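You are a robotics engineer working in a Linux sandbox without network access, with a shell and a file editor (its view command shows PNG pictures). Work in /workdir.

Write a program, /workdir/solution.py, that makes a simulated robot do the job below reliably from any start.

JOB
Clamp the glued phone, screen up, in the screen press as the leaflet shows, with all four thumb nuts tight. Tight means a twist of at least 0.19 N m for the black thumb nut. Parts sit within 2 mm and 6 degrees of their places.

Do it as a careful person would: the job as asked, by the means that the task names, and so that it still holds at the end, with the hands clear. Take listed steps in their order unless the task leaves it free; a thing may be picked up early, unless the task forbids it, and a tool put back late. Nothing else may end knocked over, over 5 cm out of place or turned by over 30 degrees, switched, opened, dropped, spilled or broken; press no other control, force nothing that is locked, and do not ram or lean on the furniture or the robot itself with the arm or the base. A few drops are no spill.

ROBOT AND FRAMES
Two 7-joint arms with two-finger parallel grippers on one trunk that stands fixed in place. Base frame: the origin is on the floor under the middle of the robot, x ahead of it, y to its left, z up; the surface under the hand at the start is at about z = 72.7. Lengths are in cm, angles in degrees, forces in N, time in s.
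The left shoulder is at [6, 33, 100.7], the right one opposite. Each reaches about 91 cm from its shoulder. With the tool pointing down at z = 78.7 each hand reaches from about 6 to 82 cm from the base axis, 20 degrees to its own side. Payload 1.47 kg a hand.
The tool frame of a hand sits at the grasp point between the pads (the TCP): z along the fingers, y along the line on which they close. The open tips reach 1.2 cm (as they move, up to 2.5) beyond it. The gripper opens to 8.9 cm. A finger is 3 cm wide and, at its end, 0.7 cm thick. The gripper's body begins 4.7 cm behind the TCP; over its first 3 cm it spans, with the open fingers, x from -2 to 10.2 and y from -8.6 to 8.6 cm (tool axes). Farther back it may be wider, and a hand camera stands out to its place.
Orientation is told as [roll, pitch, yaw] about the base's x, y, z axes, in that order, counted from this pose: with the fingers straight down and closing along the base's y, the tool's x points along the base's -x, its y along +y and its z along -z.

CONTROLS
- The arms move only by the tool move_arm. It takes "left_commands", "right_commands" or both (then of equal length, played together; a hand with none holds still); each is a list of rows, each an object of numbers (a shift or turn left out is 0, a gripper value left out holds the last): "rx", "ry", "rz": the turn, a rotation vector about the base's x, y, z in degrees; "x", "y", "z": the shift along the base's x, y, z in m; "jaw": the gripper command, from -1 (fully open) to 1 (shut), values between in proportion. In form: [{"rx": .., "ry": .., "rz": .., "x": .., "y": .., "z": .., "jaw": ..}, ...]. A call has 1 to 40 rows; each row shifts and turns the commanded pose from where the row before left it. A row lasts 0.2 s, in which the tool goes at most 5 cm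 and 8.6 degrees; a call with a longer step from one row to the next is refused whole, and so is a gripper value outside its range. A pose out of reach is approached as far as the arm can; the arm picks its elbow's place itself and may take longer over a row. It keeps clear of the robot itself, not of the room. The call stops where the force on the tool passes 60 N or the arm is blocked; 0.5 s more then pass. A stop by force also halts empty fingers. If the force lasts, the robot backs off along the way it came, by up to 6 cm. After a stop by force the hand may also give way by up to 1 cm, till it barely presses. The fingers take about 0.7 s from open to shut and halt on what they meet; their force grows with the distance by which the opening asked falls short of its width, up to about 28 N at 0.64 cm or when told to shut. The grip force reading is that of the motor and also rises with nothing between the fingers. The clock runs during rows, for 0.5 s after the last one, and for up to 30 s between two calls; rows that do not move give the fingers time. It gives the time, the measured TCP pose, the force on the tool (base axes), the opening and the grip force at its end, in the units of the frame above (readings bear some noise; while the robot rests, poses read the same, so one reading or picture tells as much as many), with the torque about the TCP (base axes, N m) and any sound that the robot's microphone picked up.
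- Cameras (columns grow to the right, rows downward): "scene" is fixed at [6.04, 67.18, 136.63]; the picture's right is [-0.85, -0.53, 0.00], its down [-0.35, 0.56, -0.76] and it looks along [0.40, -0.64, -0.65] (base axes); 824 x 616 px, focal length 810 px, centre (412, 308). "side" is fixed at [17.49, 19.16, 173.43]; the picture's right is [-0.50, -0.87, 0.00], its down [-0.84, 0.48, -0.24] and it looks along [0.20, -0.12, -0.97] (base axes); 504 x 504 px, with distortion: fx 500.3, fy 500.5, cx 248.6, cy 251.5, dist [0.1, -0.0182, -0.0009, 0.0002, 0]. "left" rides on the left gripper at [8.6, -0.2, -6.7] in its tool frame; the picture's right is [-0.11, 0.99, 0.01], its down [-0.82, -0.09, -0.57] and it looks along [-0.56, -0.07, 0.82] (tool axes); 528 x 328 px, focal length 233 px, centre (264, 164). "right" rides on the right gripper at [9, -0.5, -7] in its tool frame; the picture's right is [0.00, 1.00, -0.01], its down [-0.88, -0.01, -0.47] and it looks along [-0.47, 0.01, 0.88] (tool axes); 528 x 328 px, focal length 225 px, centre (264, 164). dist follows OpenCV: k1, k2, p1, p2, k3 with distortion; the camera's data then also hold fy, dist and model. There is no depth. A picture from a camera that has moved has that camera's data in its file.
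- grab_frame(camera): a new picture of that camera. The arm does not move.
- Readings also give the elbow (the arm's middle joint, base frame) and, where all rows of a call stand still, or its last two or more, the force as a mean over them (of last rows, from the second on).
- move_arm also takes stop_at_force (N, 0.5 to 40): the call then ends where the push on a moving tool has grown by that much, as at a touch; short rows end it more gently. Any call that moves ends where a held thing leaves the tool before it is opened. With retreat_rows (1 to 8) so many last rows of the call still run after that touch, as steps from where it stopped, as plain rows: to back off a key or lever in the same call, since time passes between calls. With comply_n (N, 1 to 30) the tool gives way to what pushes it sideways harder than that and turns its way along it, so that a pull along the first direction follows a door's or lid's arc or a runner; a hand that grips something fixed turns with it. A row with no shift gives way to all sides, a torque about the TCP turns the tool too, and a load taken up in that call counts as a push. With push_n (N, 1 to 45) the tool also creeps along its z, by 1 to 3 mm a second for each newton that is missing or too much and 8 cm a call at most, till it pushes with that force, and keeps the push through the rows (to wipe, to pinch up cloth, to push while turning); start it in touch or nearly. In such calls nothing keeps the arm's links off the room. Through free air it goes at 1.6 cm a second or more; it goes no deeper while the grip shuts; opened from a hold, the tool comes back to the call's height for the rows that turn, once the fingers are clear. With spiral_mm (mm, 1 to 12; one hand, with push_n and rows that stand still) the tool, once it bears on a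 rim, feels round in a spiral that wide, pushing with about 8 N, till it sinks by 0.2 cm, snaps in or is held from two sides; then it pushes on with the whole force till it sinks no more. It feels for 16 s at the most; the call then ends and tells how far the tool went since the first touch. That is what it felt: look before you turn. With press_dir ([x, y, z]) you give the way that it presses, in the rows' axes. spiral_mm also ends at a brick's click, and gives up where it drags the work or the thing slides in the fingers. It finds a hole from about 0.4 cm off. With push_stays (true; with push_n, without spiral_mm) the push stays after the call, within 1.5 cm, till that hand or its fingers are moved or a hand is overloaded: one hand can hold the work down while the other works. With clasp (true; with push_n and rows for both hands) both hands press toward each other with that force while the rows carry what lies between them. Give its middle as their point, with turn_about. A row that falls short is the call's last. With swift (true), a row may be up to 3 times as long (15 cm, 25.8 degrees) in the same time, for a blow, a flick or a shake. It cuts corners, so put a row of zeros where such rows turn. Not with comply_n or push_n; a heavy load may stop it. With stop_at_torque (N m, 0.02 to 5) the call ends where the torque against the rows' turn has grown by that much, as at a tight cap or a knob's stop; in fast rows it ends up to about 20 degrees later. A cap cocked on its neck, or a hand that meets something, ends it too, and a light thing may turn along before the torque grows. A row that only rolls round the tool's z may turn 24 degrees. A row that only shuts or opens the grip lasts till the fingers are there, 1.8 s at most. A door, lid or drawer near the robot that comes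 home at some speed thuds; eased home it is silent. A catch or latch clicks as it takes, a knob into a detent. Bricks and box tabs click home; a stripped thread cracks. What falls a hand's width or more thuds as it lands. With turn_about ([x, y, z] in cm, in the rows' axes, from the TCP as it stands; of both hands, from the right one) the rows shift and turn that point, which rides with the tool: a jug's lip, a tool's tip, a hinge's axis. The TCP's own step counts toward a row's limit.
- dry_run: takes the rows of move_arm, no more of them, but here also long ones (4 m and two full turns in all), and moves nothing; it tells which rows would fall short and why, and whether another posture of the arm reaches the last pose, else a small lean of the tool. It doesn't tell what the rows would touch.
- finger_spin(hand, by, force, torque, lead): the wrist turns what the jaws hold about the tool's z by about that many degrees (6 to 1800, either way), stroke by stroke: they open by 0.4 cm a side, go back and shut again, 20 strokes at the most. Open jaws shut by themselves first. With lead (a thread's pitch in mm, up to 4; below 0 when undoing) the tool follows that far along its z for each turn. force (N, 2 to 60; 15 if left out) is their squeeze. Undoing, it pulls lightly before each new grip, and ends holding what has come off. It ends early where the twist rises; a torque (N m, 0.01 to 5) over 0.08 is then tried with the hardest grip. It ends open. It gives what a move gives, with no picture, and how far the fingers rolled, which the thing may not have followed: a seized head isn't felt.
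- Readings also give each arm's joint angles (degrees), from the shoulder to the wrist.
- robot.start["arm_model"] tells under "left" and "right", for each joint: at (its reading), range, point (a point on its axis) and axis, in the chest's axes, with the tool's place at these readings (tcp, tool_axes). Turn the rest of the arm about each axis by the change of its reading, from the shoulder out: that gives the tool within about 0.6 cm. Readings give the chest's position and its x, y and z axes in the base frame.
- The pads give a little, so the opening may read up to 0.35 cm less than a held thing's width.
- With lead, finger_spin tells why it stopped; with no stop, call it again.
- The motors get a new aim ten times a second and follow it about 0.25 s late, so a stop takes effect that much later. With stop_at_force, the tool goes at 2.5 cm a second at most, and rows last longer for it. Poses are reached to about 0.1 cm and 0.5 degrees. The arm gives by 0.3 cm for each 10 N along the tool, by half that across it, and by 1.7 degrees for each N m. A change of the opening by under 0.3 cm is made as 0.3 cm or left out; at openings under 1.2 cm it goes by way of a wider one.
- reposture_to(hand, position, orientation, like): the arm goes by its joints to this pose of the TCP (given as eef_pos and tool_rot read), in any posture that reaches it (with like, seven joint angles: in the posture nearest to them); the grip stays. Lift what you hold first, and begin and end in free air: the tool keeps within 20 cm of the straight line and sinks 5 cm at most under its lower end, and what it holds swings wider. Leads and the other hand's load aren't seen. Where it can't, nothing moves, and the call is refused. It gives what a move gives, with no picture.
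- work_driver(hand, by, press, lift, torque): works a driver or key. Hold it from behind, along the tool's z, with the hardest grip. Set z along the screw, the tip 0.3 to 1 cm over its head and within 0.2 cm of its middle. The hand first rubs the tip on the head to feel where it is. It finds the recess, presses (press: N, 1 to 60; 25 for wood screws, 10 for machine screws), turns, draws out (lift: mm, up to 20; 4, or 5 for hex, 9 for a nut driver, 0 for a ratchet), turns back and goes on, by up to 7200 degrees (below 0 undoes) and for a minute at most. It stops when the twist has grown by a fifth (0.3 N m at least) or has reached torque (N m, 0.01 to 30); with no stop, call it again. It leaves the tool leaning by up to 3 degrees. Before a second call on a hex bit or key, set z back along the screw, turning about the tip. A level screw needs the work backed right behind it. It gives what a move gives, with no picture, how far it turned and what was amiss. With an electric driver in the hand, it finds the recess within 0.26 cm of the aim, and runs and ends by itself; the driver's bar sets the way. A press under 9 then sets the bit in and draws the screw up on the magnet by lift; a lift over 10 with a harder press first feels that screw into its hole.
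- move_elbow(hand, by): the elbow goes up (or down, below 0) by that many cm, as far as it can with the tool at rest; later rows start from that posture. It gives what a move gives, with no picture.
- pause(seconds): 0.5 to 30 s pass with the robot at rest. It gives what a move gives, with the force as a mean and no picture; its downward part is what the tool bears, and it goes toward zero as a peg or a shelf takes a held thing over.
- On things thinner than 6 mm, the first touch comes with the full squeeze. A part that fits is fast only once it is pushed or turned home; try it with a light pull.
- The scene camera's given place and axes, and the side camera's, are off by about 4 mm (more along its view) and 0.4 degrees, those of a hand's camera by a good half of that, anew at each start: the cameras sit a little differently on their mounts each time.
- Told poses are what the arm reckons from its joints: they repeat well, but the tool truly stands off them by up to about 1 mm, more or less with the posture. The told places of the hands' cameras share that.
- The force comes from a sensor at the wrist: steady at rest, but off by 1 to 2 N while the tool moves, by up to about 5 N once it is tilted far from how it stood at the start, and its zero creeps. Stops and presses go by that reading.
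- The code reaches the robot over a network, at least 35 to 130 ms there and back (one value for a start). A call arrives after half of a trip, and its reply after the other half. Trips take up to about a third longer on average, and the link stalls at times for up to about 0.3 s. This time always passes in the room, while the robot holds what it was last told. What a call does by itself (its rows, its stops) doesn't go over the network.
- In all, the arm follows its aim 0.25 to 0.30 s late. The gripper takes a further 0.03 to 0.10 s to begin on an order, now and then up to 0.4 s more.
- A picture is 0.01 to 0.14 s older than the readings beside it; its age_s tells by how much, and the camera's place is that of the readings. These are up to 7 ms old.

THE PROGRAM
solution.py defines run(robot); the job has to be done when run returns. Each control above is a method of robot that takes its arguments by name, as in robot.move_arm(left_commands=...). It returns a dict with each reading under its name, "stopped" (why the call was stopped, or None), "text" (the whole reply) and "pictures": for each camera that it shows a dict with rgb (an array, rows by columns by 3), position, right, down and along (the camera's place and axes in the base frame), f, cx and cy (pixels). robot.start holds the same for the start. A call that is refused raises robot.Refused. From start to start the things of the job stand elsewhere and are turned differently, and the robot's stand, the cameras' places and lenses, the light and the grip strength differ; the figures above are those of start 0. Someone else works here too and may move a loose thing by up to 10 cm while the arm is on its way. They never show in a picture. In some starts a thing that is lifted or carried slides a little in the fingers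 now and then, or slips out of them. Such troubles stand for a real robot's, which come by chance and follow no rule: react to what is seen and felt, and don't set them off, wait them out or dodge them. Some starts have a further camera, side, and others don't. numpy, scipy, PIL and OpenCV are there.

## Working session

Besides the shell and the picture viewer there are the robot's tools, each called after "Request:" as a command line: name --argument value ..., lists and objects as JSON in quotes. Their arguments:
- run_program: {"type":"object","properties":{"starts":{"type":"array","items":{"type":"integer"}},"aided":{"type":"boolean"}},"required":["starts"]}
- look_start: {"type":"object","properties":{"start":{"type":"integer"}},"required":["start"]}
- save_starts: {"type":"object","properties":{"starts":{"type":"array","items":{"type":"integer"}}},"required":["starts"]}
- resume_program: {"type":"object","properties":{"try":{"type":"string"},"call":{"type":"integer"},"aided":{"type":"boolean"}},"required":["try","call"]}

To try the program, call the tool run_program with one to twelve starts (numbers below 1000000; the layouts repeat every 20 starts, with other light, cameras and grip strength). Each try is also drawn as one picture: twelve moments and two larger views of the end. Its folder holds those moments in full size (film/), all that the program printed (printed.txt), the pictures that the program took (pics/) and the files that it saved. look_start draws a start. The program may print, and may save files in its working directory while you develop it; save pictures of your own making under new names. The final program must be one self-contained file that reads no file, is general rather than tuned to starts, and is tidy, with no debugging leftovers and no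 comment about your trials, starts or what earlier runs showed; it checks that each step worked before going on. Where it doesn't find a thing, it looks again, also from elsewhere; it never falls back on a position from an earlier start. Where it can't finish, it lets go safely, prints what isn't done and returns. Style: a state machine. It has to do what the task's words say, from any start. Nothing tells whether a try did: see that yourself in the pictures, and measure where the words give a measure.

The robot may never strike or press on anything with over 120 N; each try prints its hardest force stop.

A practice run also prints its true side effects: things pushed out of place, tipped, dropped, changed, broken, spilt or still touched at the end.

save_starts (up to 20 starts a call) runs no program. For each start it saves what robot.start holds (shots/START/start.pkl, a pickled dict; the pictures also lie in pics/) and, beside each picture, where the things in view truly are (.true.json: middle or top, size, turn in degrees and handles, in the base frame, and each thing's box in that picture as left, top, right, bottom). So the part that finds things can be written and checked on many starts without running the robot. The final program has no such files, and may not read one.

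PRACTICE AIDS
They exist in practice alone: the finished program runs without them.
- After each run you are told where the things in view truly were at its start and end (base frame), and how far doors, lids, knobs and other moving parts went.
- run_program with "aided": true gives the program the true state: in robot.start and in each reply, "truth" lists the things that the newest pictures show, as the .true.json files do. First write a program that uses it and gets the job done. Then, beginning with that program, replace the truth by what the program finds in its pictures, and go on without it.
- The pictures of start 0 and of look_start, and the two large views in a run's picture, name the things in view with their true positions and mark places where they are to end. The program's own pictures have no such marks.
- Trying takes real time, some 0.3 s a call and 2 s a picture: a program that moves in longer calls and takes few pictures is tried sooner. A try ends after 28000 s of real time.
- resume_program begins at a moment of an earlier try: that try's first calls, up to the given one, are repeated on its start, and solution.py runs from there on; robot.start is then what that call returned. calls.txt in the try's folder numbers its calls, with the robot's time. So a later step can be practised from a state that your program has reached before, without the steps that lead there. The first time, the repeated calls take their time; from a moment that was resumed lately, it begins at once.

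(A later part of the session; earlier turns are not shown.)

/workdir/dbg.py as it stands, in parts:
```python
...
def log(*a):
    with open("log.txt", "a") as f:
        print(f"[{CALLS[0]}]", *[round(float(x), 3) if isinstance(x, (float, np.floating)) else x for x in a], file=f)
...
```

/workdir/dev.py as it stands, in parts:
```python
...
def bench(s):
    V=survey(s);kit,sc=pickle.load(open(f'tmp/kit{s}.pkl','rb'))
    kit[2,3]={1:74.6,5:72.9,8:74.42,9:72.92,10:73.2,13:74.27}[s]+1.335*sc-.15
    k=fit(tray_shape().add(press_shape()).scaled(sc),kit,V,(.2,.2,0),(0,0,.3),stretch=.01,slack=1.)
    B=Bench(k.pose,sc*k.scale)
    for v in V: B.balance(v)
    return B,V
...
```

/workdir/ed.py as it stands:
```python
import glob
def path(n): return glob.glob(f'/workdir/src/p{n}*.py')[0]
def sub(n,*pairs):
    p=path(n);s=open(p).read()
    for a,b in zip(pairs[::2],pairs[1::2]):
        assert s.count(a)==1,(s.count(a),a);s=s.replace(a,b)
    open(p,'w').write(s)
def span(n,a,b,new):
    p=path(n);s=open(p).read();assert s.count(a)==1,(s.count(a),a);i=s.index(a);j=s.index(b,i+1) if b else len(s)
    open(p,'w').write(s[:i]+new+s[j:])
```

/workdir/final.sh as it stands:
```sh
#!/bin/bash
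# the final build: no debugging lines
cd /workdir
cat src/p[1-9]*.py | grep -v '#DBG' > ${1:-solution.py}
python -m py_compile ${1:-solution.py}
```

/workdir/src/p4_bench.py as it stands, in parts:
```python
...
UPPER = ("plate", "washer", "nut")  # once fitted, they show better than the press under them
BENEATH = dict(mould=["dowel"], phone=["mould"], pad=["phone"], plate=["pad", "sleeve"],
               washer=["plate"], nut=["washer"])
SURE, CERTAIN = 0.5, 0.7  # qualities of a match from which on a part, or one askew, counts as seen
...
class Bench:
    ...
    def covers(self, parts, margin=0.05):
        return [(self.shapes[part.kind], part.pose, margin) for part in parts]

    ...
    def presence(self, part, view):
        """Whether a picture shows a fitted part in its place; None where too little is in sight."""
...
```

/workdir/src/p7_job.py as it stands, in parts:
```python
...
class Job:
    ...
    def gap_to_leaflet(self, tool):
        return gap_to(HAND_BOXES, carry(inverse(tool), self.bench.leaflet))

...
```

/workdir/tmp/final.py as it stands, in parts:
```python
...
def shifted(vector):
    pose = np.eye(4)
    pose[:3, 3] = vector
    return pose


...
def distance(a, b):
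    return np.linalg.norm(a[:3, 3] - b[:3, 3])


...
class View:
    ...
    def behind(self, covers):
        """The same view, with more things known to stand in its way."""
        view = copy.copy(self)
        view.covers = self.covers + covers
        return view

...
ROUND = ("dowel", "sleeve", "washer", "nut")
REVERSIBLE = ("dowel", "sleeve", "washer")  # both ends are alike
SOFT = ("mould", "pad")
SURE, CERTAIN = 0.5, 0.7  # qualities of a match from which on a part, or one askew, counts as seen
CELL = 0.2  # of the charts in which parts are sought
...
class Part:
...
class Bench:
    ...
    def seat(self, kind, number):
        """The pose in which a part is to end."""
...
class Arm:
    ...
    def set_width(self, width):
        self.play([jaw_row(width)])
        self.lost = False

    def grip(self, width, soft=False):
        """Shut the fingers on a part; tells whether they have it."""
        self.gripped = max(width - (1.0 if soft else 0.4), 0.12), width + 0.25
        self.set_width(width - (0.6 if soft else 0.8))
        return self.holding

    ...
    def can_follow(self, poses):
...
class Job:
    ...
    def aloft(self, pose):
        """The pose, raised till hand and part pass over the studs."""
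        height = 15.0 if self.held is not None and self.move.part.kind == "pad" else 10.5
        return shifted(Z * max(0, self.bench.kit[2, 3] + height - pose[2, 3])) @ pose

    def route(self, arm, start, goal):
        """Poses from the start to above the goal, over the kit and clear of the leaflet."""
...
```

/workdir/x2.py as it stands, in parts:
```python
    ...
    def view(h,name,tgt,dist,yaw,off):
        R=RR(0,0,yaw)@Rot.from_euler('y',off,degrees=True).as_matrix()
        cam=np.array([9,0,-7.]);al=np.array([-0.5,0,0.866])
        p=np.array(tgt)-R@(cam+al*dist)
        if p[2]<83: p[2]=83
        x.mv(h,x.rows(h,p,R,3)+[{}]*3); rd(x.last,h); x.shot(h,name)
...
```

```bash
cd /workdir && sed -n 420,730p src/p7_job.py
```

```text
    # ------------------------------------------------------------ states

    def survey(self):
        """Calibrate the cameras, and find the kit, the leaflet and the table."""
        for arm in self.arms:
            way = place_of(arm.home) - 7 * arm.side * Y - place_of(arm.pose)
            arm.follow([shifted(way * s) @ arm.pose for s in spread(0, 1, 4 / (1 + np.linalg.norm(way)))[1:]])
        for arm in self.arms:
            arm.unwind()
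        views = []
        for arm in self.arms:
            shots = []
            for x, y, lean, width in SURVEY_SHOTS:
                arm.go(tool_pose([x + self.offset, y * arm.side, 103], 180, lean), width)
                shots.append((arm.picture(), arm.pose, arm.width))
            arm.go(arm.home)
            arm.unwind()
            arm.calibrate(shots)
            views += [arm.view_of(*shot) for shot in shots]
        bench = Bench.find(views)
        ahead = views[1::len(SURVEY_SHOTS)] + views[2::len(SURVEY_SHOTS)]
        if bench is None or not bench.find_leaflet(ahead):
            raise Setback("the press or its leaflet is not to be seen")
        log("bench", place_of(bench.kit), yaw_of(bench.kit), bench.scale)  #DBG
        bench.find_table(views)
        self.bench = bench
        return State.GAUGE

    def gauge(self):
        """Each hand feels how high the press is and sees it from close by; then they agree."""
        bench, fits = self.bench, {}
        for arm in self.arms:
            ways = [way for way in self.touches(place_of(bench.at(-2, 3.5 * arm.side, 0)), [arm]) if way[0] < 6]
            if not ways:
                continue
            kit, views = shifted(Z * self.touch(ways, 3)) @ bench.kit, []
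            for way in ([0, 0, 7], [-2, 0, 5]):
                self.travel(shifted(way) @ arm.pose)
                arm.set_width(FULL_OPEN)
                views.append(self.look())
            fits[arm] = fit(bench.press, kit, views, (0.3, 0.3, 0), (0.2, 0.2, 0.5), stretch=0.02, pivot=place_of(kit))
            log("gauge", arm.name, place_of(fits[arm].pose), yaw_of(fits[arm].pose), fits[arm].scale, fits[arm].score)  #DBG
        if min((found.score for found in fits.values()), default=0) < 0.6:
            raise Setback("the press is not where it was seen")
        *place, yaw, scale = np.mean([[*place_of(found.pose), yaw_of(found.pose), found.scale]
                                      for found in fits.values()], axis=0)
        for arm, found in fits.items():
            arm.offset = arm.offset + place - place_of(found.pose)
        bench.kit = bench.base = level(place, yaw)
        bench.set_scale(bench.scale * scale)
        bench.gauged = True
        return State.SEARCH

    def search(self):
        """Look over the whole bench."""
        arms = sorted(self.arms, key=lambda arm: arm is not self.arm)
        views = [view for arm in arms for view in self.overview(arm)]
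        self.bench.find_press(views)
        self.bench.take_stock(views)
        return State.CHOOSE

    def choose(self):
        """Decide which part goes next, with which hand and grip."""
        kind = self.bench.due
        if self.slack or kind is None:
            return State.TIGHTEN if self.slack else State.FINISH
        planner = Planner(self.bench, self.arms, kind)
        parts = [part for part in self.bench.loose if part.kind == kind]
        for part in parts:
            if self.bench.seat_of(part) is not None and not self.perched:
                self.move = Move(part, seat=self.bench.seat_of(part))
                return State.PRESS_HOME if kind == "dowel" else State.CHECK
        chance = np.random.default_rng(self.setbacks)  # after setbacks, other ways get their turn

        def rank(move):
            return move.cost + 0.3 * (move.arm is not self.arm) + chance.uniform(0, 2 * max(self.setbacks - 1, 0))

        for relays in np.roll(range(3), -(self.misses // 3)):  # a grip that keeps failing is left
            moves = [move for part in parts for move in planner.moves(part, relays)]
            for move in sorted(moves, key=rank)[:8]:
                self.use(move.arm)
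                poses = (self.route(move.arm, move.arm.pose, move.pick) + [move.pick] * 3
                         + self.route(move.arm, move.pick, move.place) + [move.place])
                if move.arm.can_follow(poses):
                    self.move = move
                    log("MOVE", kind, move.arm.name, move.cost, "relays", relays, self.bench.middle(move.part), "yaw/lean", np.array([tool_yaw(move.pick) % 360, np.degrees(np.arcsin(move.pick[2, 0])), tool_yaw(move.place) % 360, np.degrees(np.arcsin(move.place[2, 0]))]).round(), "seat", move.seat)  #DBG
                    return State.PICK
        raise Setback(f"no {kind} is within reach" if parts else f"no {kind} is to be seen")

    def pick(self):
        """Measure the part from close by, grip it and lift it."""
        arm, bench, move = self.arm, self.bench, self.move
        part, width = move.part, move.grip.width
        grasp = move.grip.tool
        part.pose = move.pick @ inverse(grasp)  # the one of its like poses that the grip is made for
        self.perched, self.misses = False, self.misses + 1
        bench.doubted.append(part)
        for share in (1, 0.5, 0):  # a hand that is to lean back looks from as upright as it can
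            upright = turned(Y * share * max(0, -tool_lean(move.pick)))
            lookout = withdrawn(move.pick, 3) @ upright
            if tool_lean(move.pick) > -3 or arm.can_follow(self.route(arm, arm.pose, lookout) + [lookout]):
                break
        self.travel(lookout, min(width + 3, FULL_OPEN))
        views = []
        for doubt, height in ((2.0, 3.0), (0.7, None)):
            views.append(self.look())
            seen = bench.measure(part, bench.blind(part.kind, views), doubt)
            latest = bench.measure(seen, bench.blind(part.kind, views[-1:]), 0.3)
            log("seen", bench.middle(seen) - bench.middle(part), tilt_of(seen.pose), np.array(seen.detail), bench.middle(latest) - bench.middle(seen), latest.quality)  #DBG
            if latest.quality < dict(phone=0.65, pad=0.5, washer=0.3).get(part.kind, 0.4):
                raise Setback(f"the {part.kind} is not where it was seen")
            part.pose = seen.pose
            if height:
                self.approach(withdrawn(part.pose @ grasp, height) @ upright)
        tool = self.reach_down(part.pose @ grasp, part.kind)
        if not arm.grip(width, part.kind in SOFT):
            raise Setback(f"the fingers did not get the {part.kind}")
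        log("grip", arm.width - width, arm.read("grip_force"), arm.read("force"))  #DBG
        move.pick = arm.pose
        miss = inverse(arm.pose) @ tool  # across the pads, the grip has made up for it
        self.held = (shifted(place_of(miss) * [1, 0, 1]) @ turned(Y * turn_between(np.eye(4), miss))
                     @ inverse(grasp))
        bench.loose.remove(part)
        bench.doubted.remove(part)
        if arm.shift(Z * 1.5, 0.4) or not arm.holding:
            raise Setback(f"the {part.kind} did not come up")
        return State.SET_ASIDE if move.seat is None else State.INSPECT

    def set_aside(self):
        """Put the part down where it can be taken with another grip or hand."""
        move, kind = self.move, self.move.part.kind
        self.travel(move.place)
        self.put_down(self.line_up(move.goal, 1.2))
        self.bench.loose.append(Part(kind, self.bench.settled(kind, move.goal)[0]))
        self.arm.shift(Z * 3)
        self.misses = 0
        return State.CHOOSE

    def inspect(self):
        """Look past the held part whether those that it will cover are still in their places."""
        arm, bench, move, kind = self.arm, self.bench, self.move, self.move.part.kind
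        verdicts = {part: [] for part in bench.fitted
                    if part.kind in BENEATH.get(kind, ()) and (part.kind, part.seat) not in self.vacated
                    and (kind != "nut" or part.seat == move.seat)}
        for aside in np.array([0, 1, -1]) * (5 if kind in ROUND else 10):
            if all(map(any, verdicts.values())):
                break
            lookout = self.aloft(move.place @ shifted(Y * aside))
            if aside and (self.gap_to_leaflet(lookout) < 2
                          or not arm.can_follow(self.route(arm, arm.pose, lookout))):
                log("no lookout", aside, self.gap_to_leaflet(lookout))  #DBG
                continue
            self.travel(lookout)
            view, held = self.look(), Part(kind, arm.pose @ self.held)
            if self.sight_press(view, move.goal, held):
                log("absent"); bench.presence(Part(kind, bench.seat(kind, move.seat)), view.behind(bench.covers([held], 0.15)))  #DBG
                for part in verdicts:
                    verdicts[part].append(bench.presence(part, view.behind(bench.covers([held], 0.15))))
        for part, seen in verdicts.items():
            if False in seen and not any(seen):
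                bench.fitted.remove(part)
                self.vacated.add((part.kind, part.seat))
                raise Setback(f"the {part.kind} is gone from its place")
        return State.INSERT

    def insert(self):
        """Carry the part to its seat, lower it there and let go."""
        move, kind = self.move, self.move.part.kind
        self.travel(move.place)
        depth = self.bench.entry(kind) - move.goal[2, 3]
        tool = self.line_up(move.goal, depth + (5.5 if kind == "pad" else 0.8))
        if kind == "pad":
            self.drape(shifted(Z * depth) @ tool)
        (self.work_in if kind == "dowel" else self.lower)(tool, depth)
        self.release()
        self.arm.shift(Z * 3, 1.0)
        return State.PRESS_HOME if kind in ("dowel", "pad") else State.CHECK

    def press_home(self):
        """Feel that a dowel is down, or that both come through the pad; else press till it's so."""
        bench, kind = self.bench, self.move.part.kind
        pressed = False
        if kind == "dowel" and distance(self.arm.pose, seat := bench.seat(kind, self.move.seat)) < 10:
            self.sight_press(self.look(), seat, Part(kind, seat))  # it may have been dragged
        for number in [self.move.seat] if kind == "dowel" else range(len(HOLES)):
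            ways = self.touches(carry(bench.seat("dowel", number), Z * HEIGHTS["dowel"] * bench.scale))
            height = self.touch(ways, 4)
            self.perched = kind == "dowel" and height > HOLE_DEPTH - 0.2
            for enough, force in ((0.1, 25), (0.12, 45), (0.2, 45)) if kind == "dowel" else ((0.35, 8),):
                if height < enough or self.perched:
                    break
                self.arm.bear_down(force, 5, **dict(comply_n=1) if kind == "dowel" else dict(spiral_mm=4))
                self.arm.bear_down(1, 2.5, comply_n=1)
                self.arm.shift(Z * 1.2)
                height, pressed = self.touch(ways, 4), True
            if not -0.22 < height < (0.22 if kind == "dowel" else 0.35):
                raise Setback(f"the {kind} is not home")
        return State.STRAIGHTEN if pressed and kind == "dowel" else State.CHECK

    def straighten(self):
        """A tight dowel keeps any lean that it got: pinch it upright from two directions."""
        bench, seat = self.bench, self.move.seat
        dowel = Part("dowel", bench.seat("dowel", seat))
        arm, *tools = Planner(bench, self.arms, "dowel").pinches(dowel, self.arm)
        self.use(arm)
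        for grasp in inverse(dowel.pose) @ tools:
            self.travel(dowel.pose @ grasp, WIDTHS["dowel"] + PLAY)
            self.approach(shifted(Z * 3) @ dowel.pose @ grasp)
            self.sight_press(self.look(), dowel.pose, dowel)
            self.approach(bench.seat("dowel", seat) @ grasp)
            if not arm.grip(WIDTHS["dowel"] * bench.scale):
                raise Setback("the dowel is not in its hole")
            log("pinch", round(tool_yaw(arm.pose)), arm.width, arm.read("force"))  #DBG
            self.release()
            arm.shift(Z * 3, 1.0)
        arm.picture()  #DBG
        return State.CHECK

    def check(self):
        """Count the part as fitted if it is seen in its place; a dowel has been felt there."""
        bench, move = self.bench, self.move
        kind = move.part.kind
        part = Part(kind, bench.seat(kind, move.seat), seat=move.seat)
        if not (kind == "dowel" or (self.shows(part, THREAD, 0.5) if kind == "nut" else self.shows(part))):
            raise Setback(f"the {kind} is not seen in its place")
        bench.fitted.append(part)
        bench.move_press(bench.base)
        if kind == "nut":  # after the last one, the others are tried once more
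            nuts = [other for other in bench.fitted if other.kind == kind]
            self.slack = [part] if bench.due else nuts[::-1]
        self.setbacks = self.misses = 0
        return State.CHOOSE

    def tighten(self):
        """Run a nut down stroke by stroke, till it stands against the full twist."""
        nut, width = self.slack[0], WIDTHS["nut"] * self.bench.scale
        for arm, stroke in Planner(self.bench, self.arms, "nut").strokes(nut, self.arm):
            self.use(arm)
            if arm.can_follow(self.route(arm, arm.pose, stroke[0]) + stroke):
                break
        else:
            raise Setback("a nut is out of reach")
        self.travel(stroke[0], width + PLAY)
        self.approach(stroke[0])
        angle, seated, passes = NOTCH * (len(stroke) - 1), nut.snug, 0
        drift = np.zeros(3)  # where the stud is felt to be, from where it was seen
        for _ in range(6 + int(1.6 * 360 * THREAD / PITCH / angle)):
            axis = place_of(nut.pose) + drift
            zero, push = arm.twist_about(axis), -arm.read("force")
            if not arm.grip(width):
                self.slack.remove(nut)
                self.bench.fitted.remove(nut)
                raise Setback("the nut is not on its stud")
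            push += arm.read("force")
            if seated:
                twist = self.wring(axis, zero)
                seated, passes = twist > SEATED, passes + (twist >= TIGHT)
                if twist >= TWIST or passes == 2:  # else the pads slip before that
                    break
            else:
                nut.run += PITCH * angle / 360
                seated = bool(self.sweep(angle, axis, nut.run < 0.96 * THREAD, stop_at_torque=SEATED))
                log("stroke", place_of(arm.pose) - place_of(stroke[-1]), round(tool_yaw(arm.pose) % 360), push, arm.read("force"), drift[:2], arm.readings["t"])  #DBG
            push += arm.read("force")
            self.release()
            drift = np.clip(drift + GIVE * (push - arm.read("force")) / 2 * [1, 1, 0], -0.2, 0.2)
            back = NOTCH * np.argmin([np.linalg.norm(turn_between(arm.pose, tool)) for tool in stroke])
            start = shifted(drift) @ stroke[0]
            self.arrive(start, self.sweep(-back, axis, True, [start]))
        else:
            raise Setback("the nut does not get tight")
        self.release()
        arm.shift(Z * 2, 1.0)
        if not (nut.snug or self.shows(nut)):
            raise Setback("the nut is not down on its washer")
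        nut.snug = True
        self.slack.remove(nut)
        self.setbacks = 0
        return State.CHOOSE

    def recover(self):
        """Try once more with a part that is still held; else empty the hand and look again."""
        if self.bench is None:
            return State.SURVEY
        if (self.held is not None and self.move.seat is not None and self.setbacks % 2
                and self.move.part.kind == self.bench.due and self.arm.holding and self.rise()):
            return State.INSERT
        self.empty_hand()
        self.rest()
        return State.SEARCH if self.bench.gauged else State.SURVEY

    def finish(self):
        """Tell what is left undone, and take the hands away."""
        if self.bench is None:
            print("Not done: the press was not found, so nothing is fitted.")
            return State.END
        undone = [f"{len(seats)} x {kind} to fit" for kind in ORDER if (seats := self.bench.free_seats(kind))]
        undone += [f"{len(self.slack)} x nut to prove tight"] * bool(self.slack)
        print(f"Not done: {', '.join(undone)}." if undone else "The phone is clamped.")
        self.empty_hand()
        self.rest()
        return State.END


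def run(robot):
    robot = Counted(robot)  #DBG
    if RESUME: return resume(robot)  #DBG
    Job(robot).run()
```

```bash
cd /workdir && cat src/p5_arm.py
```

```text
# ---------------------------------------------------------------- arms

DOWN = np.diag([-1.0, 1.0, -1.0, 1.0])  # the tool at roll, pitch and yaw 0
FULL_OPEN = 8.88
HAND_LENGTH = 24.7  # from the TCP to the wrist
GIVE = 0.015  # cm by which the arm gives across the tool, for each newton


class Setback(Exception):
    """A step did not go as meant."""


def tool_pose(position, yaw, lean=0.0):
    """At yaw 180 the camera is on the far side of the hand; leaning raises it."""
    return level(position, yaw) @ DOWN @ turned(Y * lean)


def tool_yaw(pose):
    return heading(pose[:3, 1]) - 90


def tool_lean(pose):
    return np.degrees(np.arcsin(pose[2, 0]))


def withdrawn(pose, way):
    """The tool's pose so much farther up, without a shift along the line on which it closes."""
    return shifted(way * unit(Z - pose[:3, 1] * pose[2, 1])) @ pose


def rows_for(poses):
    """Rows of move_arm that lead from the first of these poses through the others."""
    return [dict(zip(("x", "y", "z", "rx", "ry", "rz"),
                     np.r_[(place_of(b) - place_of(a)) / 100, turn_between(a, b)].tolist()))
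            for a, b in zip(poses, poses[1:])]


def jaw_row(width):
    return dict(jaw=float(np.clip(1 - 2 * width / FULL_OPEN, -1, 1)))


class Arm:
    def __init__(self, robot, name):
        self.robot, self.name = robot, name
        self.side = 1 if name == "left" else -1
        self.shoulder = np.array([6.0, 33.0 * self.side, 100.7])
        self.home = tool_pose([38, 44 * self.side, 106], 180)
        self.readings = robot.start
        self.mount_error = np.eye(4)
        self.offset = np.zeros(3)  # of the tool from where the joints put it
        self.gripped = (0, 0)  # the openings between which the fingers have their part
        self.lost = False  # whether a thing has left the fingers since they last moved
        self.tare = 0.0  # the upward force that the sensor last told in free air

    def read(self, key):
        return np.array(self.readings[f"{self.name}_{key}"], float)

    @property
    def pose(self):
        pose = shifted(self.read("eef_pos") + self.offset)
        pose[:3, :3] = Rotation.from_euler("xyz", self.read("tool_rot"), degrees=True).as_matrix()
        return pose @ DOWN

    @property
    def width(self):
        return float(self.read("width"))

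    def above(self, pose):
        return self.pose[2, 3] - pose[2, 3]

    def twist_about(self, point):
        """The torque on the tool about an upright axis through the point, in N m."""
        lever = (place_of(self.pose) - point) / 100
        return self.read("ft_torque")[2] + np.cross(lever, self.read("force"))[2]

    def posture(self, pose):
        """With the elbow up: the reach to spare, the wrist's bend and its twist from the middle."""
        axis = pose[:3, 2]
        wrist = place_of(pose) - HAND_LENGTH * axis - self.shoulder
        forearm = wrist
        for _ in range(3):
            joint = wrist - 7.6 * unit(forearm - axis * (forearm @ axis))
            span, out = np.linalg.norm(joint), unit(joint)
            droop = np.arccos(min((span ** 2 + 35.2 ** 2 - 29.8 ** 2) / (70.4 * span), 1)) + 0.22
            forearm = np.cos(droop) * out - np.sin(droop) * unit(Z - out * out[2])
        return min(63.8 - span, (span - 11.5) / 2), angle_between(forearm, axis), heading(forearm @ pose[:3, :3])

    def between(self, start, goal, step=3.5, turn=7.5):
        """Poses along a straight way that turns the hand the way its last joint can."""
        spin = wrap(tool_yaw(goal) - tool_yaw(start))
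        swing = turn_between(start, turned(-Z * spin) @ goal)
        way, origin = place_of(goal) - place_of(start), place_of(start)

        def poses(spin, count):
            return [shifted(way * s) @ turned(Z * spin * s, origin) @ turned(swing * s, origin)
                    @ start for s in np.linspace(0, 1, count + 1)]

        def worst_twist(spin):
            return np.abs(np.unwrap([self.posture(p)[2] for p in poses(spin, 10)], period=360)).max()

        if abs(spin) > 15 or np.linalg.norm(way) > 15:
            spin = min(spin, spin - 360 * np.sign(spin), key=worst_twist)
        steps = max(np.linalg.norm(way) / step, (abs(spin) + np.linalg.norm(swing)) / turn)
        return poses(spin, int(steps) + 1)[1:]

    def call(self, control, **arguments):
        """Use a control; gives why it was stopped, or None."""
        self.readings = getattr(self.robot, control)(**arguments)
        self.lost |= "left the tool" in (self.readings["stopped"] or "")
        return self.readings["stopped"]

    def play(self, rows, **options):
        for first in range(0, len(rows), 40):
            stopped = self.call("move_arm", **{f"{self.name}_commands": rows[first:first + 40]},
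                                **options)
            if stopped:
                return stopped
        return None

    def follow(self, poses, width=None, **options):
        """Go through the poses and come to rest; gives why it was stopped, or None."""
        rows = rows_for([self.pose] + poses) + [{}, {}]
        if width is not None:
            rows[0].update(jaw_row(width))
        return self.play(rows, **options)

    def go(self, goal, width=None, step=3.5, **options):
        return self.follow(self.between(self.pose, goal, step), width, **options)

    def feel(self, goal, force=5.0, step=0.12, **options):
        """Go slowly toward the goal; tells whether something was met."""
        return bool(self.go(goal, step=step, stop_at_force=force, **options))

    def shift(self, way, step=0.6):
        return self.go(shifted(way) @ self.pose, step=step)

    def bear_down(self, force, seconds, poses=(), **options):
        """Creep straight down till the tool pushes with this force, through the poses and after."""
        rows = rows_for([self.pose, *poses]) + [{}] * round(5 * seconds)
        self.play(rows, push_n=min(force + self.tare, 45), press_dir=[0, 0, -1], **options)
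        if self.lost:
            raise Setback("the part has left the fingers")

    def sink(self, goal, force, **options):
        """Creep down past the goal's height, unless the tool bears first; tells whether it did."""
        while self.above(goal) > 0:
            before = self.pose
            self.bear_down(force, 1.6 + 0.8 * self.above(goal), **options)
            if self.above(before) > -0.1 or self.read("force")[2] > self.tare + force / 2:
                break
        return self.above(goal) <= 0

    def set_width(self, width):
        self.play([jaw_row(width)])
        self.lost = False

    def grip(self, width, soft=False):
        """Shut the fingers on a part; tells whether they have it."""
        self.gripped = max(width - (1.0 if soft else 0.4), 0.12), width + 0.25
        self.set_width(width - (0.55 if soft else 0.8))
        for _ in range(10 * soft):  # the fingers may bounce on it for a while
            before, self.lost = self.width, False
            if not self.play([{}] * 4) and abs(self.width - before) < 0.06:
                break
        return self.holding

    @property
    def holding(self):
        """Whether the opening suits the part; soft ones give so much that it takes a look too."""
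        return not self.lost and self.gripped[0] < self.width < self.gripped[1]

    def tuck_elbow(self):
        """Raise the elbow where it has swung far aside, above all outward, into the room."""
        out = unit(carry(self.pose, -Z * HAND_LENGTH) - self.shoulder)
        elbow, up = self.read("elbow") - self.shoulder, unit(Z - out * out[2])
        swing = self.side * np.degrees(np.arctan2(np.cross(up, out) @ elbow, up @ elbow))
        if not -40 < swing < 20:
            before = self.pose  #DBG
            with contextlib.suppress(self.robot.Refused):
                self.call("move_elbow", hand=self.name, by=20)
            elbow = self.read("elbow") - self.shoulder; log("tuck", self.name, round(swing), round(self.side * np.degrees(np.arctan2(np.cross(up, out) @ elbow, up @ elbow))), distance(before, self.pose))  #DBG

    def can_follow(self, poses):
        picks = np.unique(np.linspace(0, len(poses) - 1, 40).round().astype(int))
        rows = rows_for([self.pose] + [poses[i] for i in picks])
        try:
            reply = self.robot.dry_run(**{f"{self.name}_commands": rows})
        except self.robot.Refused:
            return False
        if "every row" not in reply["text"]: log("dry", reply["text"][:300])  #DBG
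        return f"{self.name} hand would fall short" not in reply["text"]

    def picture(self):
        return self.robot.grab_frame(camera=self.name)["pictures"][self.name]

    def view_of(self, picture, pose, width):
        view = View(picture, shifted(self.offset) @ camera_pose(picture) @ self.mount_error)
        view.covers.append((finger_shape(width), pose, 0.02))
        return view

    def look(self):
        return self.view_of(self.picture(), self.pose, self.width)

    def calibrate(self, shots):
        """Find how the camera truly sits from the fingers in its (picture, pose, width) shots."""
        mounts = [inverse(pose) @ shifted(self.offset) @ camera_pose(picture) for picture, pose, _ in shots]
        views = [View(picture, mount) for (picture, _, _), mount in zip(shots, mounts)]
        mount = mounts[0]
        fingers = fit([finger_outline(width) for _, _, width in shots], np.eye(4), views,
                      (0.15, 0.15, 0.3), 0.2, axes=mount[:3, :3], pivot=place_of(mount),
                      slack=0.1, noise=0.8)
        if fingers.score > 0.6:
            self.mount_error = inverse(fingers.pose @ mount) @ mount
        log("mount", self.name, place_of(self.mount_error), turn_between(np.eye(4), self.mount_error), fingers.score)  #DBG

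    def unwind(self):
        """From anywhere in free air, take the usual posture at the resting place."""
        turn = Rotation.from_matrix((self.home @ DOWN)[:3, :3]).as_euler("xyz", degrees=True)
        self.call("reposture_to", hand=self.name, position=place_of(self.home).tolist(),
                  orientation=turn.tolist(), like=[-20, -35, 0, 135, 0, 75, -20])
```

```bash
cd /workdir && cp -r src src_bak9 && cat > e55.py <<'EOF'
from ed import *
sub(4, '''        return None
        return None if found.length < 40 else found.score > 0.75''', '''        return None if found.length < 30 else found.score > 0.75''',
 '''SOFT = ("mould", "pad")
''', '''SQUEEZES = dict(mould=0.5, pad=0.6)  # by how much the fingers shut on the soft kinds
''',
 '''BENEATH = dict(mould=["dowel"], phone=["mould"], pad=["phone"], plate=["pad", "sleeve"],
               washer=["plate"], nut=["washer"])''',
 '''BENEATH = dict(mould="dowel", phone="mould", pad="phone", plate="sleeve", washer="plate", nut="washer")''')
sub(5, '''    def grip(self, width, soft=False):
        """Shut the fingers on a part; tells whether they have it."""
        self.gripped = max(width - (1.0 if soft else 0.4), 0.12), width + 0.25
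        self.set_width(width - (0.55 if soft else 0.8))
        for _ in range(10 * soft):  # the fingers may bounce on it for a while''',
'''    def grip(self, width, squeeze=None):
        """Shut the fingers on a part, on a soft one only by so much; tells whether they have it."""
        soft = squeeze is not None
        self.gripped = max(width - (1.0 if soft else 0.4), 0.12), width + 0.25
        self.set_width(width - (squeeze if soft else 0.8))
        for _ in range(10 * soft):  # the fingers may bounce on it for a while''')
sub(7, '''arm.grip(width, part.kind in SOFT)''', '''arm.grip(width, SQUEEZES.get(part.kind))''',
'''                    if part.kind in BENEATH.get(kind, ()) and (part.kind, part.seat) not in self.vacated''',
'''                    if part.kind == BENEATH.get(kind) and (part.kind, part.seat) not in self.vacated''',
'''        for aside in np.array([0, 1, -1]) * (5 if kind in ROUND else 10):
            if all(map(any, verdicts.values())):
                break
            lookout = self.aloft(move.place @ shifted(Y * aside))
            if aside and (self.gap_to_leaflet(lookout) < 2
                          or not arm.can_follow(self.route(arm, arm.pose, lookout))):
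                log("no lookout", aside, self.gap_to_leaflet(lookout))  #DBG
                continue
''','''        over = self.aloft(move.place)
        lookouts = [over @ shifted(Y * aside * (5 if kind in ROUND else 10)) for aside in (1, -1)]
        for lookout in sorted([over, *map(self.aloft, lookouts)], key=lambda pose: distance(pose, arm.pose)):
            if all(map(any, verdicts.values())):
                break
            if lookout is not over and (self.gap_to_leaflet(lookout) < 2
                                        or not arm.can_follow(self.route(arm, arm.pose, lookout))):
                log("no lookout", self.gap_to_leaflet(lookout))  #DBG
                continue
''',
'''                log("absent"); bench.presence(Part(kind, bench.seat(kind, move.seat)), view.behind(bench.covers([held], 0.15)))  #DBG
''','')
EOF
python e55.py && grep -n "SOFT" src/*.py; ./build.sh && ./final.sh tmp/final.py && wc -l tmp/final.py; cat dbg.py; cat sm.sh lg.sh
```

```text
2185 tmp/final.py
import pickle, time, os
np.set_printoptions(precision=2, suppress=True, linewidth=250)
CALLS = [0]
def log(*a):
    with open("log.txt", "a") as f:
        print(f"[{CALLS[0]}]", *[round(float(x), 3) if isinstance(x, (float, np.floating)) else x for x in a], file=f)
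class Counted:
    def __init__(s, r):
        s.r, s.start, s.Refused, s.last = r, r.start, r.Refused, r.start
    def __getattr__(s, n):
        if n.startswith('__'): raise AttributeError(n)
        def f(**k):
            CALLS[0] += 1
            o = getattr(s.r, n)(**k)
            if n == "grab_frame":
                pickle.dump(dict(o, last={k: v for k, v in s.last.items() if k != "pictures"}), open(f"v{CALLS[0]:04d}.pkl", "wb"))
            elif n != "dry_run":
                s.last = o
                if o["stopped"]: log("  stop:", o["stopped"][:170])
            return o
        return f
RESUME = None
def checkpoint(job, state):
    r = job.robot
    for o in [job] + job.arms: o.robot = None
    for a in job.arms: a.readings = {k: v for k, v in a.readings.items() if k != "pictures"}
    class P(pickle.Pickler):
        def persistent_id(s, o):
            return o.__name__ if isinstance(o, type) and globals().get(o.__name__) is o else None
    P(open(f"c{CALLS[0]:04d}_{state.name}.pkl", "wb")).dump((job, state.name, CALLS[0]))
    for o in [job] + job.arms: o.robot = r
def unpickle(f):
    class U(pickle.Unpickler):
        def persistent_load(s, n): return globals()[n]
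    return U(open(f, "rb")).load()
def restore(robot):
    job, state, CALLS[0] = unpickle(RESUME)
    for o in [job] + job.arms: o.robot = robot
    for a in job.arms: a.readings = robot.start if "left_eef_pos" in robot.start else a.readings
    return job, State[state]
def resume(robot):
    job, state = restore(robot)
    job.run(state)
def resume(robot):
    job, state = restore(robot)
    job.bench.set_scale(job.bench.scale); vars(job.bench).setdefault('base', job.bench.kit)
    for k, v in vars(Job(robot)).items(): vars(job).setdefault(k, v)
    job.run(state)
def resume(robot):
    job, state = restore(robot)
    job.bench.set_scale(job.bench.scale); vars(job.bench).setdefault('base', job.bench.kit)
    fresh = Job(robot)
    for k, v in vars(fresh).items(): vars(job).setdefault(k, v)
    for a, b in zip(job.arms, fresh.arms):
        for k, v in vars(b).items(): vars(a).setdefault(k, v)
    job.state = state
    job.run()
def resume(robot):
    job, state = restore(robot)
    job.bench.set_scale(job.bench.scale); vars(job.bench).setdefault('doubted', [])
    fresh = Job(robot)
    for k, v in vars(fresh).items(): vars(job).setdefault(k, v)
    for a, b in zip(job.arms, fresh.arms):
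        for k, v in vars(b).items(): vars(a).setdefault(k, v)
    job.state = state
    job.run()
#!/bin/bash
# summary of the last (or given) batch
n=${1:-$(ls /workdir/runs | tail -1 | cut -c1-3)}
for d in /workdir/runs/${n}_*; do echo "== $(basename $d) $(grep STATE $d/log.txt | sed -n '1p;$p' | tr '\n' ' ')"; grep "SETBACK\|SLID\|dry" $d/log.txt | cut -c1-150; done
#!/bin/bash
d=${1:-$(ls /workdir/runs | tail -1)}
grep -v "STATE\|the force on the tool changed" /workdir/runs/$d/log.txt | sed 's/; the commanded pose.*//; s/  */ /g; s/\[ /[/g; s/ \]/]/g' | cut -c1-190
```

```bash
cd /workdir && cat src/p6_plan.py
```

```text
# ---------------------------------------------------------------- planning

WIDTHS = dict(dowel=0.75, mould=5.6, phone=5.56, pad=5.4, sleeve=1.7, plate=1.42, washer=2.09,
              nut=2.8)
# Heights of the fingers' lowest corner above a part's underside, the better first.
TIP_HEIGHTS = dict(dowel=(1.1, 1.6), mould=(-0.04,), phone=(0.05, 0.3), pad=(-0.02, 0.15),
                   sleeve=(0.3, 1.0), plate=(1.1,), washer=(-0.35, -0.04), nut=(0.3, 0.85))
# For each way in which a part may fall: how far beyond its middle that corner goes to give it
# a quarter turn, and how far above the ground the part then has to be let go.
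FALLS = dict(dowel=[(lying, 0.89, 0)], washer=[(lying, 1.2, 0), (overturned, 0.3, 0)],
             sleeve=[(lying, 0.82, 0)], nut=[(lying, 1.95, 0), (overturned, 1.0, 0.33)])
PLAY = 1.2  # by so much the fingers open wider than a part
RELAY_COST = 8.0
OVERREACH = 16  # the wrist goes no farther beyond the tray's ends, where the room is unknown
NOTCH = 7.5  # the turn from one pose of a stroke to the next


@dataclass(eq=False)
class Grip:
    tool: np.ndarray  # the tool's pose in the part's frame
    width: float
    cost: float
    overhang: float  # how far the fingers reach below the upright part
    drop: float = 0.0  # and below the part that they have turned

    @property
    def upright(self):
        """Whether it is a grip from above on the standing part."""
        return self.tool[2, 2] < -0.8


@dataclass
class Move:
    """A part's way from where it lies to its seat, or to a place from where it gets there."""
    part: Part
    cost: float = 0.0
    arm: Arm = None
    grip: Grip = None
    pick: np.ndarray = None  # poses of the tool
    place: np.ndarray = None
    seat: int = None

    @property
    def goal(self):
        return self.place @ inverse(self.grip.tool)


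def grips_for(kind, scale):
    """All the grips on a kind of part: from above as it stands, and as it may have fallen."""

    def by_corner(frame, x, height, lean, cost, width=WIDTHS[kind]):
        tip = tip_reach(width * scale) + SKIN
        corners = np.array([[-1.5, 0, tip], [1.5, 0, tip]])
        tool = frame @ tool_pose([x, 0, height], 180, lean) @ shifted(-corners[int(lean < 0)])
        return Grip(tool, width * scale, cost, max(0, -carry(tool, corners)[:, 2].min()))

    top = part_shape(kind).cloud[:, 2].max() * scale
    leans = (0, 10, 20, 30) + (45,) * (kind != "pad")
    alongs = (0,) if kind in ROUND else (1.2,) if kind == "pad" else (0, -1.2, 1.2)
    yaws = (0, 180) if kind == "phone" else (0,)
    for yaw, lean, (rank, low), along in itertools.product(yaws, leans, enumerate(TIP_HEIGHTS[kind]), alongs):
        x = along - min(1.5, 0.4 * (top - low) / max(np.tan(np.radians(lean)), 0.01))
        yield by_corner(turned(Z * yaw), x, low, lean, lean / 15 + rank + abs(along))
    for fallen, beyond, drop in FALLS.get(kind, ()):
        # Taken with the hand leaning back, it makes a quarter turn as the hand leans far forward.
        floor = inverse(fallen(kind, scale))
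        yield replace(by_corner(floor, beyond, 0, -28, 4.8), drop=drop)
        middle = (WIDTHS if fallen is lying else HEIGHTS)[kind] * scale / 2
        yaws = (0,) if fallen is overturned else range(0, 180 if kind in REVERSIBLE else 360, 90)
        for yaw, high, (x, lean, cost) in itertools.product(yaws, (False, True), (
                (-1.5, 0, 2), (-0.6, 15, 3.5), (-0.2, 30, 5), (-0.5, 0, 5), (-2.5, 0, 5), (-0.2, 45, 7))):
            by_ends = yaw % 180 > 0
            yield by_corner(floor @ turned(Z * yaw), x, high * (middle - 0.12), lean,
                            cost + 3 * high + 2 * by_ends, (HEIGHTS if by_ends else WIDTHS)[kind])


def symmetries(kind, scale):
    spins = [turned(Z * a) for a in range(0, 360, 15 if kind in ROUND else 180)]
    if kind in REVERSIBLE:
        spins += [overturned(kind, scale) @ spin for spin in spins]
    return spins[:1] if kind == "phone" else spins


def gap_to(boxes, points):
    """The least distance from boxes to points that are given in the boxes' frame."""
    outside = np.maximum(np.abs(points[:, None] - boxes[:, :3]) - boxes[:, 3:], 0)
    return np.sqrt((outside ** 2).sum(2).min(initial=100.0))


def corners_of(boxes):
    return (boxes[:, None, :3] + boxes[:, None, 3:] * lattice(*[(-1, 1)] * 3)).reshape(-1, 3)


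def cheapest(ways):
    """The way, given as (cost, ...), that costs least."""
    cost, *way = min(ways, key=lambda way: way[0], default=[np.inf])
    if cost == np.inf:
        raise Setback("a place on the press is out of reach")
    return way


class Planner:
    """Chooses hand and grip so that the hand reaches, and stays clear of, everything."""

    def __init__(self, bench, arms, kind):
        self.bench, self.arms, self.kind = bench, arms, kind
        self.grips = list(grips_for(kind, bench.scale))
        self.width = WIDTHS[kind] * bench.scale

    def crowding(self, tool, obstacles, width, play=PLAY):
        """What it costs that things are near the hand in this pose; infinite if they touch it."""
        fingers = finger_boxes(width, play)
        fingers[:, 2] += SKIN
        tips, body = carry(tool, corners_of(fingers)), carry(tool, corners_of(HAND_BOXES))
        local = carry(inverse(tool), obstacles)
        near = (obstacles[:, 2] > tips[:, 2].min() + 0.08) & (np.abs(local[:, 0]) < 3)
        room = min(gap_to(fingers, local[near]),
                   gap_to(HAND_BOXES, local[obstacles[:, 2] > body[:, 2].min() - 1.5]) - 0.3)
        points = np.vstack([tips + 0.1 * Z, body - 0.4 * Z])
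        wrist = carry(inverse(self.bench.kit) @ tool, -Z * HAND_LENGTH)
        if (room < 0.05 or (points[:, 2] < self.bench.ground(points)).any()
                or abs(wrist[1]) > TRAY[3] + OVERREACH):
            return np.inf
        return 4 * max(0, 0.8 - room)

    def holds(self, pose, but, guided=False):
        """For each (arm, grip) that can hold a part in this pose: the cost and the tool's pose.

        A part that is guided may be let go a little above the pose.
        """
        obstacles = self.bench.obstacles(but)
        obstacles = obstacles[np.linalg.norm((obstacles - place_of(pose))[:, :2], axis=1) < 24]
        found = {}
        for grip, spin in itertools.product(self.grips, symmetries(self.kind, self.bench.scale)):
            tool = pose @ spin @ grip.tool
            tool[2, 3] += grip.overhang if guided else grip.drop * (tool[2, 0] > 0)
            if abs(tool[2, 1]) > (0.25 if self.kind in ROUND else 0.85) or tool[2, 2] > -0.4 or tool[2, 0] < -0.52:
                continue
            costs = {arm: self.strain(arm, tool) for arm in self.arms}
            if min(costs.values()) < np.inf:
                crowding = self.crowding(tool, obstacles, grip.width)
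                for arm, cost in costs.items():
                    if cost + crowding < found.get((arm, grip), (np.inf,))[0]:
                        found[arm, grip] = cost + crowding, tool
        return found

    @staticmethod
    def strain(arm, tool):
        spare, bend, twist = arm.posture(tool)
        across = -arm.side * tool[1, 3]
        if spare < 0.5 or not 12 < bend < 115 or abs(twist) > 166 or across > 26:
            return np.inf
        return ((twist / 130) ** 2 + max(0, abs(twist) - 145) / 8 + max(0, 4 - spare) / 3
                + max(0, 25 - bend) / 8 + max(0, across - 5) / 10)

    def touches(self, point, busy):
        """Ways to put shut fingertips on a point: (cost, arm, the tool's pose)."""
        obstacles, ways = self.bench.obstacles(), []
        beside = np.linalg.norm((obstacles - point)[:, :2], axis=1) > 1.0
        obstacles = obstacles[beside & (obstacles[:, 2] > point[2] + 0.2)]
        for arm, yaw, lean in itertools.product(self.arms, range(60, 301, 20), (0, 10, 20, 30)):
            tool = tool_pose(point, yaw, lean) @ shifted([min(lean / 14, 1.4), 0, -tip_reach(0) - SKIN])
            tool[2, 3] += (1.5 - min(lean / 14, 1.4)) * np.sin(np.radians(lean))
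            cost = self.strain(arm, tool) + lean / 15 + (arm is not busy)
            ways.append((cost + self.crowding(tool, obstacles, 0, 0), arm, tool))
        return [way for way in ways if way[0] < np.inf]

    def swivel(self, arm, tool, axis):
        """Turns about an upright axis that the hand has room for, over a quarter turn at most."""
        obstacles = self.bench.obstacles()

        def free(angle):
            pose = turned(Z * angle, axis) @ tool
            return self.strain(arm, pose) + self.crowding(pose, obstacles, self.width, 0) < 4.5

        less, more = sorted((list(itertools.takewhile(free, side * 2 * NOTCH * np.arange(1, 7)))
                             for side in (-arm.side, arm.side)), key=len)
        return (more + less)[:6]

    def pinches(self, dowel, busy):
        """The best arm, and two of its poses, to pinch a fitted dowel from two directions."""
        obstacles, ways = self.bench.obstacles(dowel), []
        tools = [(grip.cost, dowel.pose @ turned(Z * angle) @ grip.tool)
                 for grip in self.grips if grip.upright for angle in range(0, 360, 15)]
        for arm in self.arms:
            rated = [(cost + self.strain(arm, tool), tool) for cost, tool in tools]
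            rated = [(cost + self.crowding(tool, obstacles, self.width), tool) for cost, tool in rated if cost < np.inf]
            ways += [(a[0] + b[0] + 12 * abs(a[1][:, 1] @ b[1][:, 1]) + (arm is not busy), arm, a[1], b[1])
                     for a, b in itertools.combinations(rated, 2)]
        return cheapest(ways)

    def strokes(self, nut, busy):
        """Ways to turn a nut on its stud, the best first: (arm, clockwise poses of the tool)."""
        obstacles, ways = self.bench.obstacles(nut), []
        grips = [grip for grip in self.grips if grip.upright][::len(TIP_HEIGHTS["nut"])]
        for arm, grip in itertools.product(self.arms, grips):
            tools = [nut.pose @ turned(-Z * angle) @ grip.tool for angle in np.arange(0, 360, NOTCH)]
            first = np.argmax([arm.posture(tool)[2] for tool in tools])
            for free, run in itertools.groupby(tools[first:] + tools[:first], key=lambda tool: (
                    self.strain(arm, tool) < 4.5 and arm.posture(tool)[0] > 1.2
                    and self.crowding(tool, obstacles, self.width) < 0.5)):
                run = list(run)
                if free and len(run) > 5:
                    upright = run[0][2, 2] < -0.999
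                    ways.append((len(run) * (1 + upright) * (1 + 0.2 * (arm is busy)), arm, run))
        return [way[1:] for way in sorted(ways, key=lambda way: -way[0])]

    def goals(self, part):
        """For each (arm, grip): the cost, the tool's pose and the number of the best free seat."""
        found = {}
        for number in self.bench.free_seats(self.kind):
            for key, (cost, tool) in self.holds(self.bench.seat(self.kind, number), part, True).items():
                if cost < found.get(key, (np.inf,))[0]:
                    found[key] = cost, tool, number
        return found

    def spots(self, part):
        """Poses in which a part can be set down, to be taken anew."""
        bench, kind = self.bench, self.kind
        places = [(x, y) for x in (-5.5, -8.0, -14.5) for y in (-32, -25, -19, -13, 0, 13, 19, 25)]
        places += [riser[:2] for riser in RISERS]
        rests = [turned(Z * a) for a in range(0, 360 if kind in ("phone", "nut") else 180, 45)]
        if kind in ROUND and tilt_of(part.pose) > 45:
            places = [(0, 0), (-11, 0), (-6.5, 13), (-6.5, 22), (-3.5, -26)] + places[-4:]
            rests = [rest @ lying(kind, bench.scale) for rest in rests]
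            if kind == "nut":
                rests += [np.eye(4), overturned(kind, bench.scale)]
            if kind == "dowel":  # by a rim, since the fingers that stand it up reach below it
                for side in (-1, 1):
                    yield bench.on_press(0.7 - PRESS[2], 2.3 * side, 0)
                    yield bench.on_press(0, side * (PRESS[3] - 0.7), 0)
                    for x in (-10, -6, 2):
                        yield bench.at(x, TRAY[1] + side * (TRAY[3] - 0.7), TRAY_TOP)
        elif kind in ROUND:
            rests = rests[:1]
        obstacles, cloud = bench.obstacles(part), bench.shapes[kind].cloud
        box = np.r_[bench.shapes[kind].middle, np.ptp(cloud, axis=0) / 2 + 1.5 * Z][None]
        for (x, y), rest in itertools.product(places, rests):
            pose = bench.at(x, y, 0)
            pose[2, 3] = floor = bench.ground(place_of(pose)[None])[0]
            higher = obstacles[obstacles[:, 2] > floor + 0.05]
            if gap_to(box, carry(inverse(pose @ rest), higher)) > 0.7:
                yield pose @ rest

    def moves(self, part, relays=0):
        """The first moves of the ways that bring a part to a seat with so many stops."""
        goals = self.goals(part)
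        stops = [self.holds(spot, part) for spot in self.spots(part)] if relays else []
        for _ in range(relays):
            onward, goals = goals, {}
            for holds in stops:
                rest = min((cost + key[1].cost + onward[key][0] for key, (cost, _) in holds.items()
                            if key in onward), default=np.inf)
                for key, (cost, tool) in holds.items():
                    if cost + rest + RELAY_COST < goals.get(key, (np.inf,))[0]:
                        goals[key] = cost + rest + RELAY_COST, tool, None
        return [Move(part, cost + grip.cost + goals[arm, grip][0], arm, grip, tool, *goals[arm, grip][1:])
                for (arm, grip), (cost, tool) in self.holds(part.pose, part).items()
                if (arm, grip) in goals]
```

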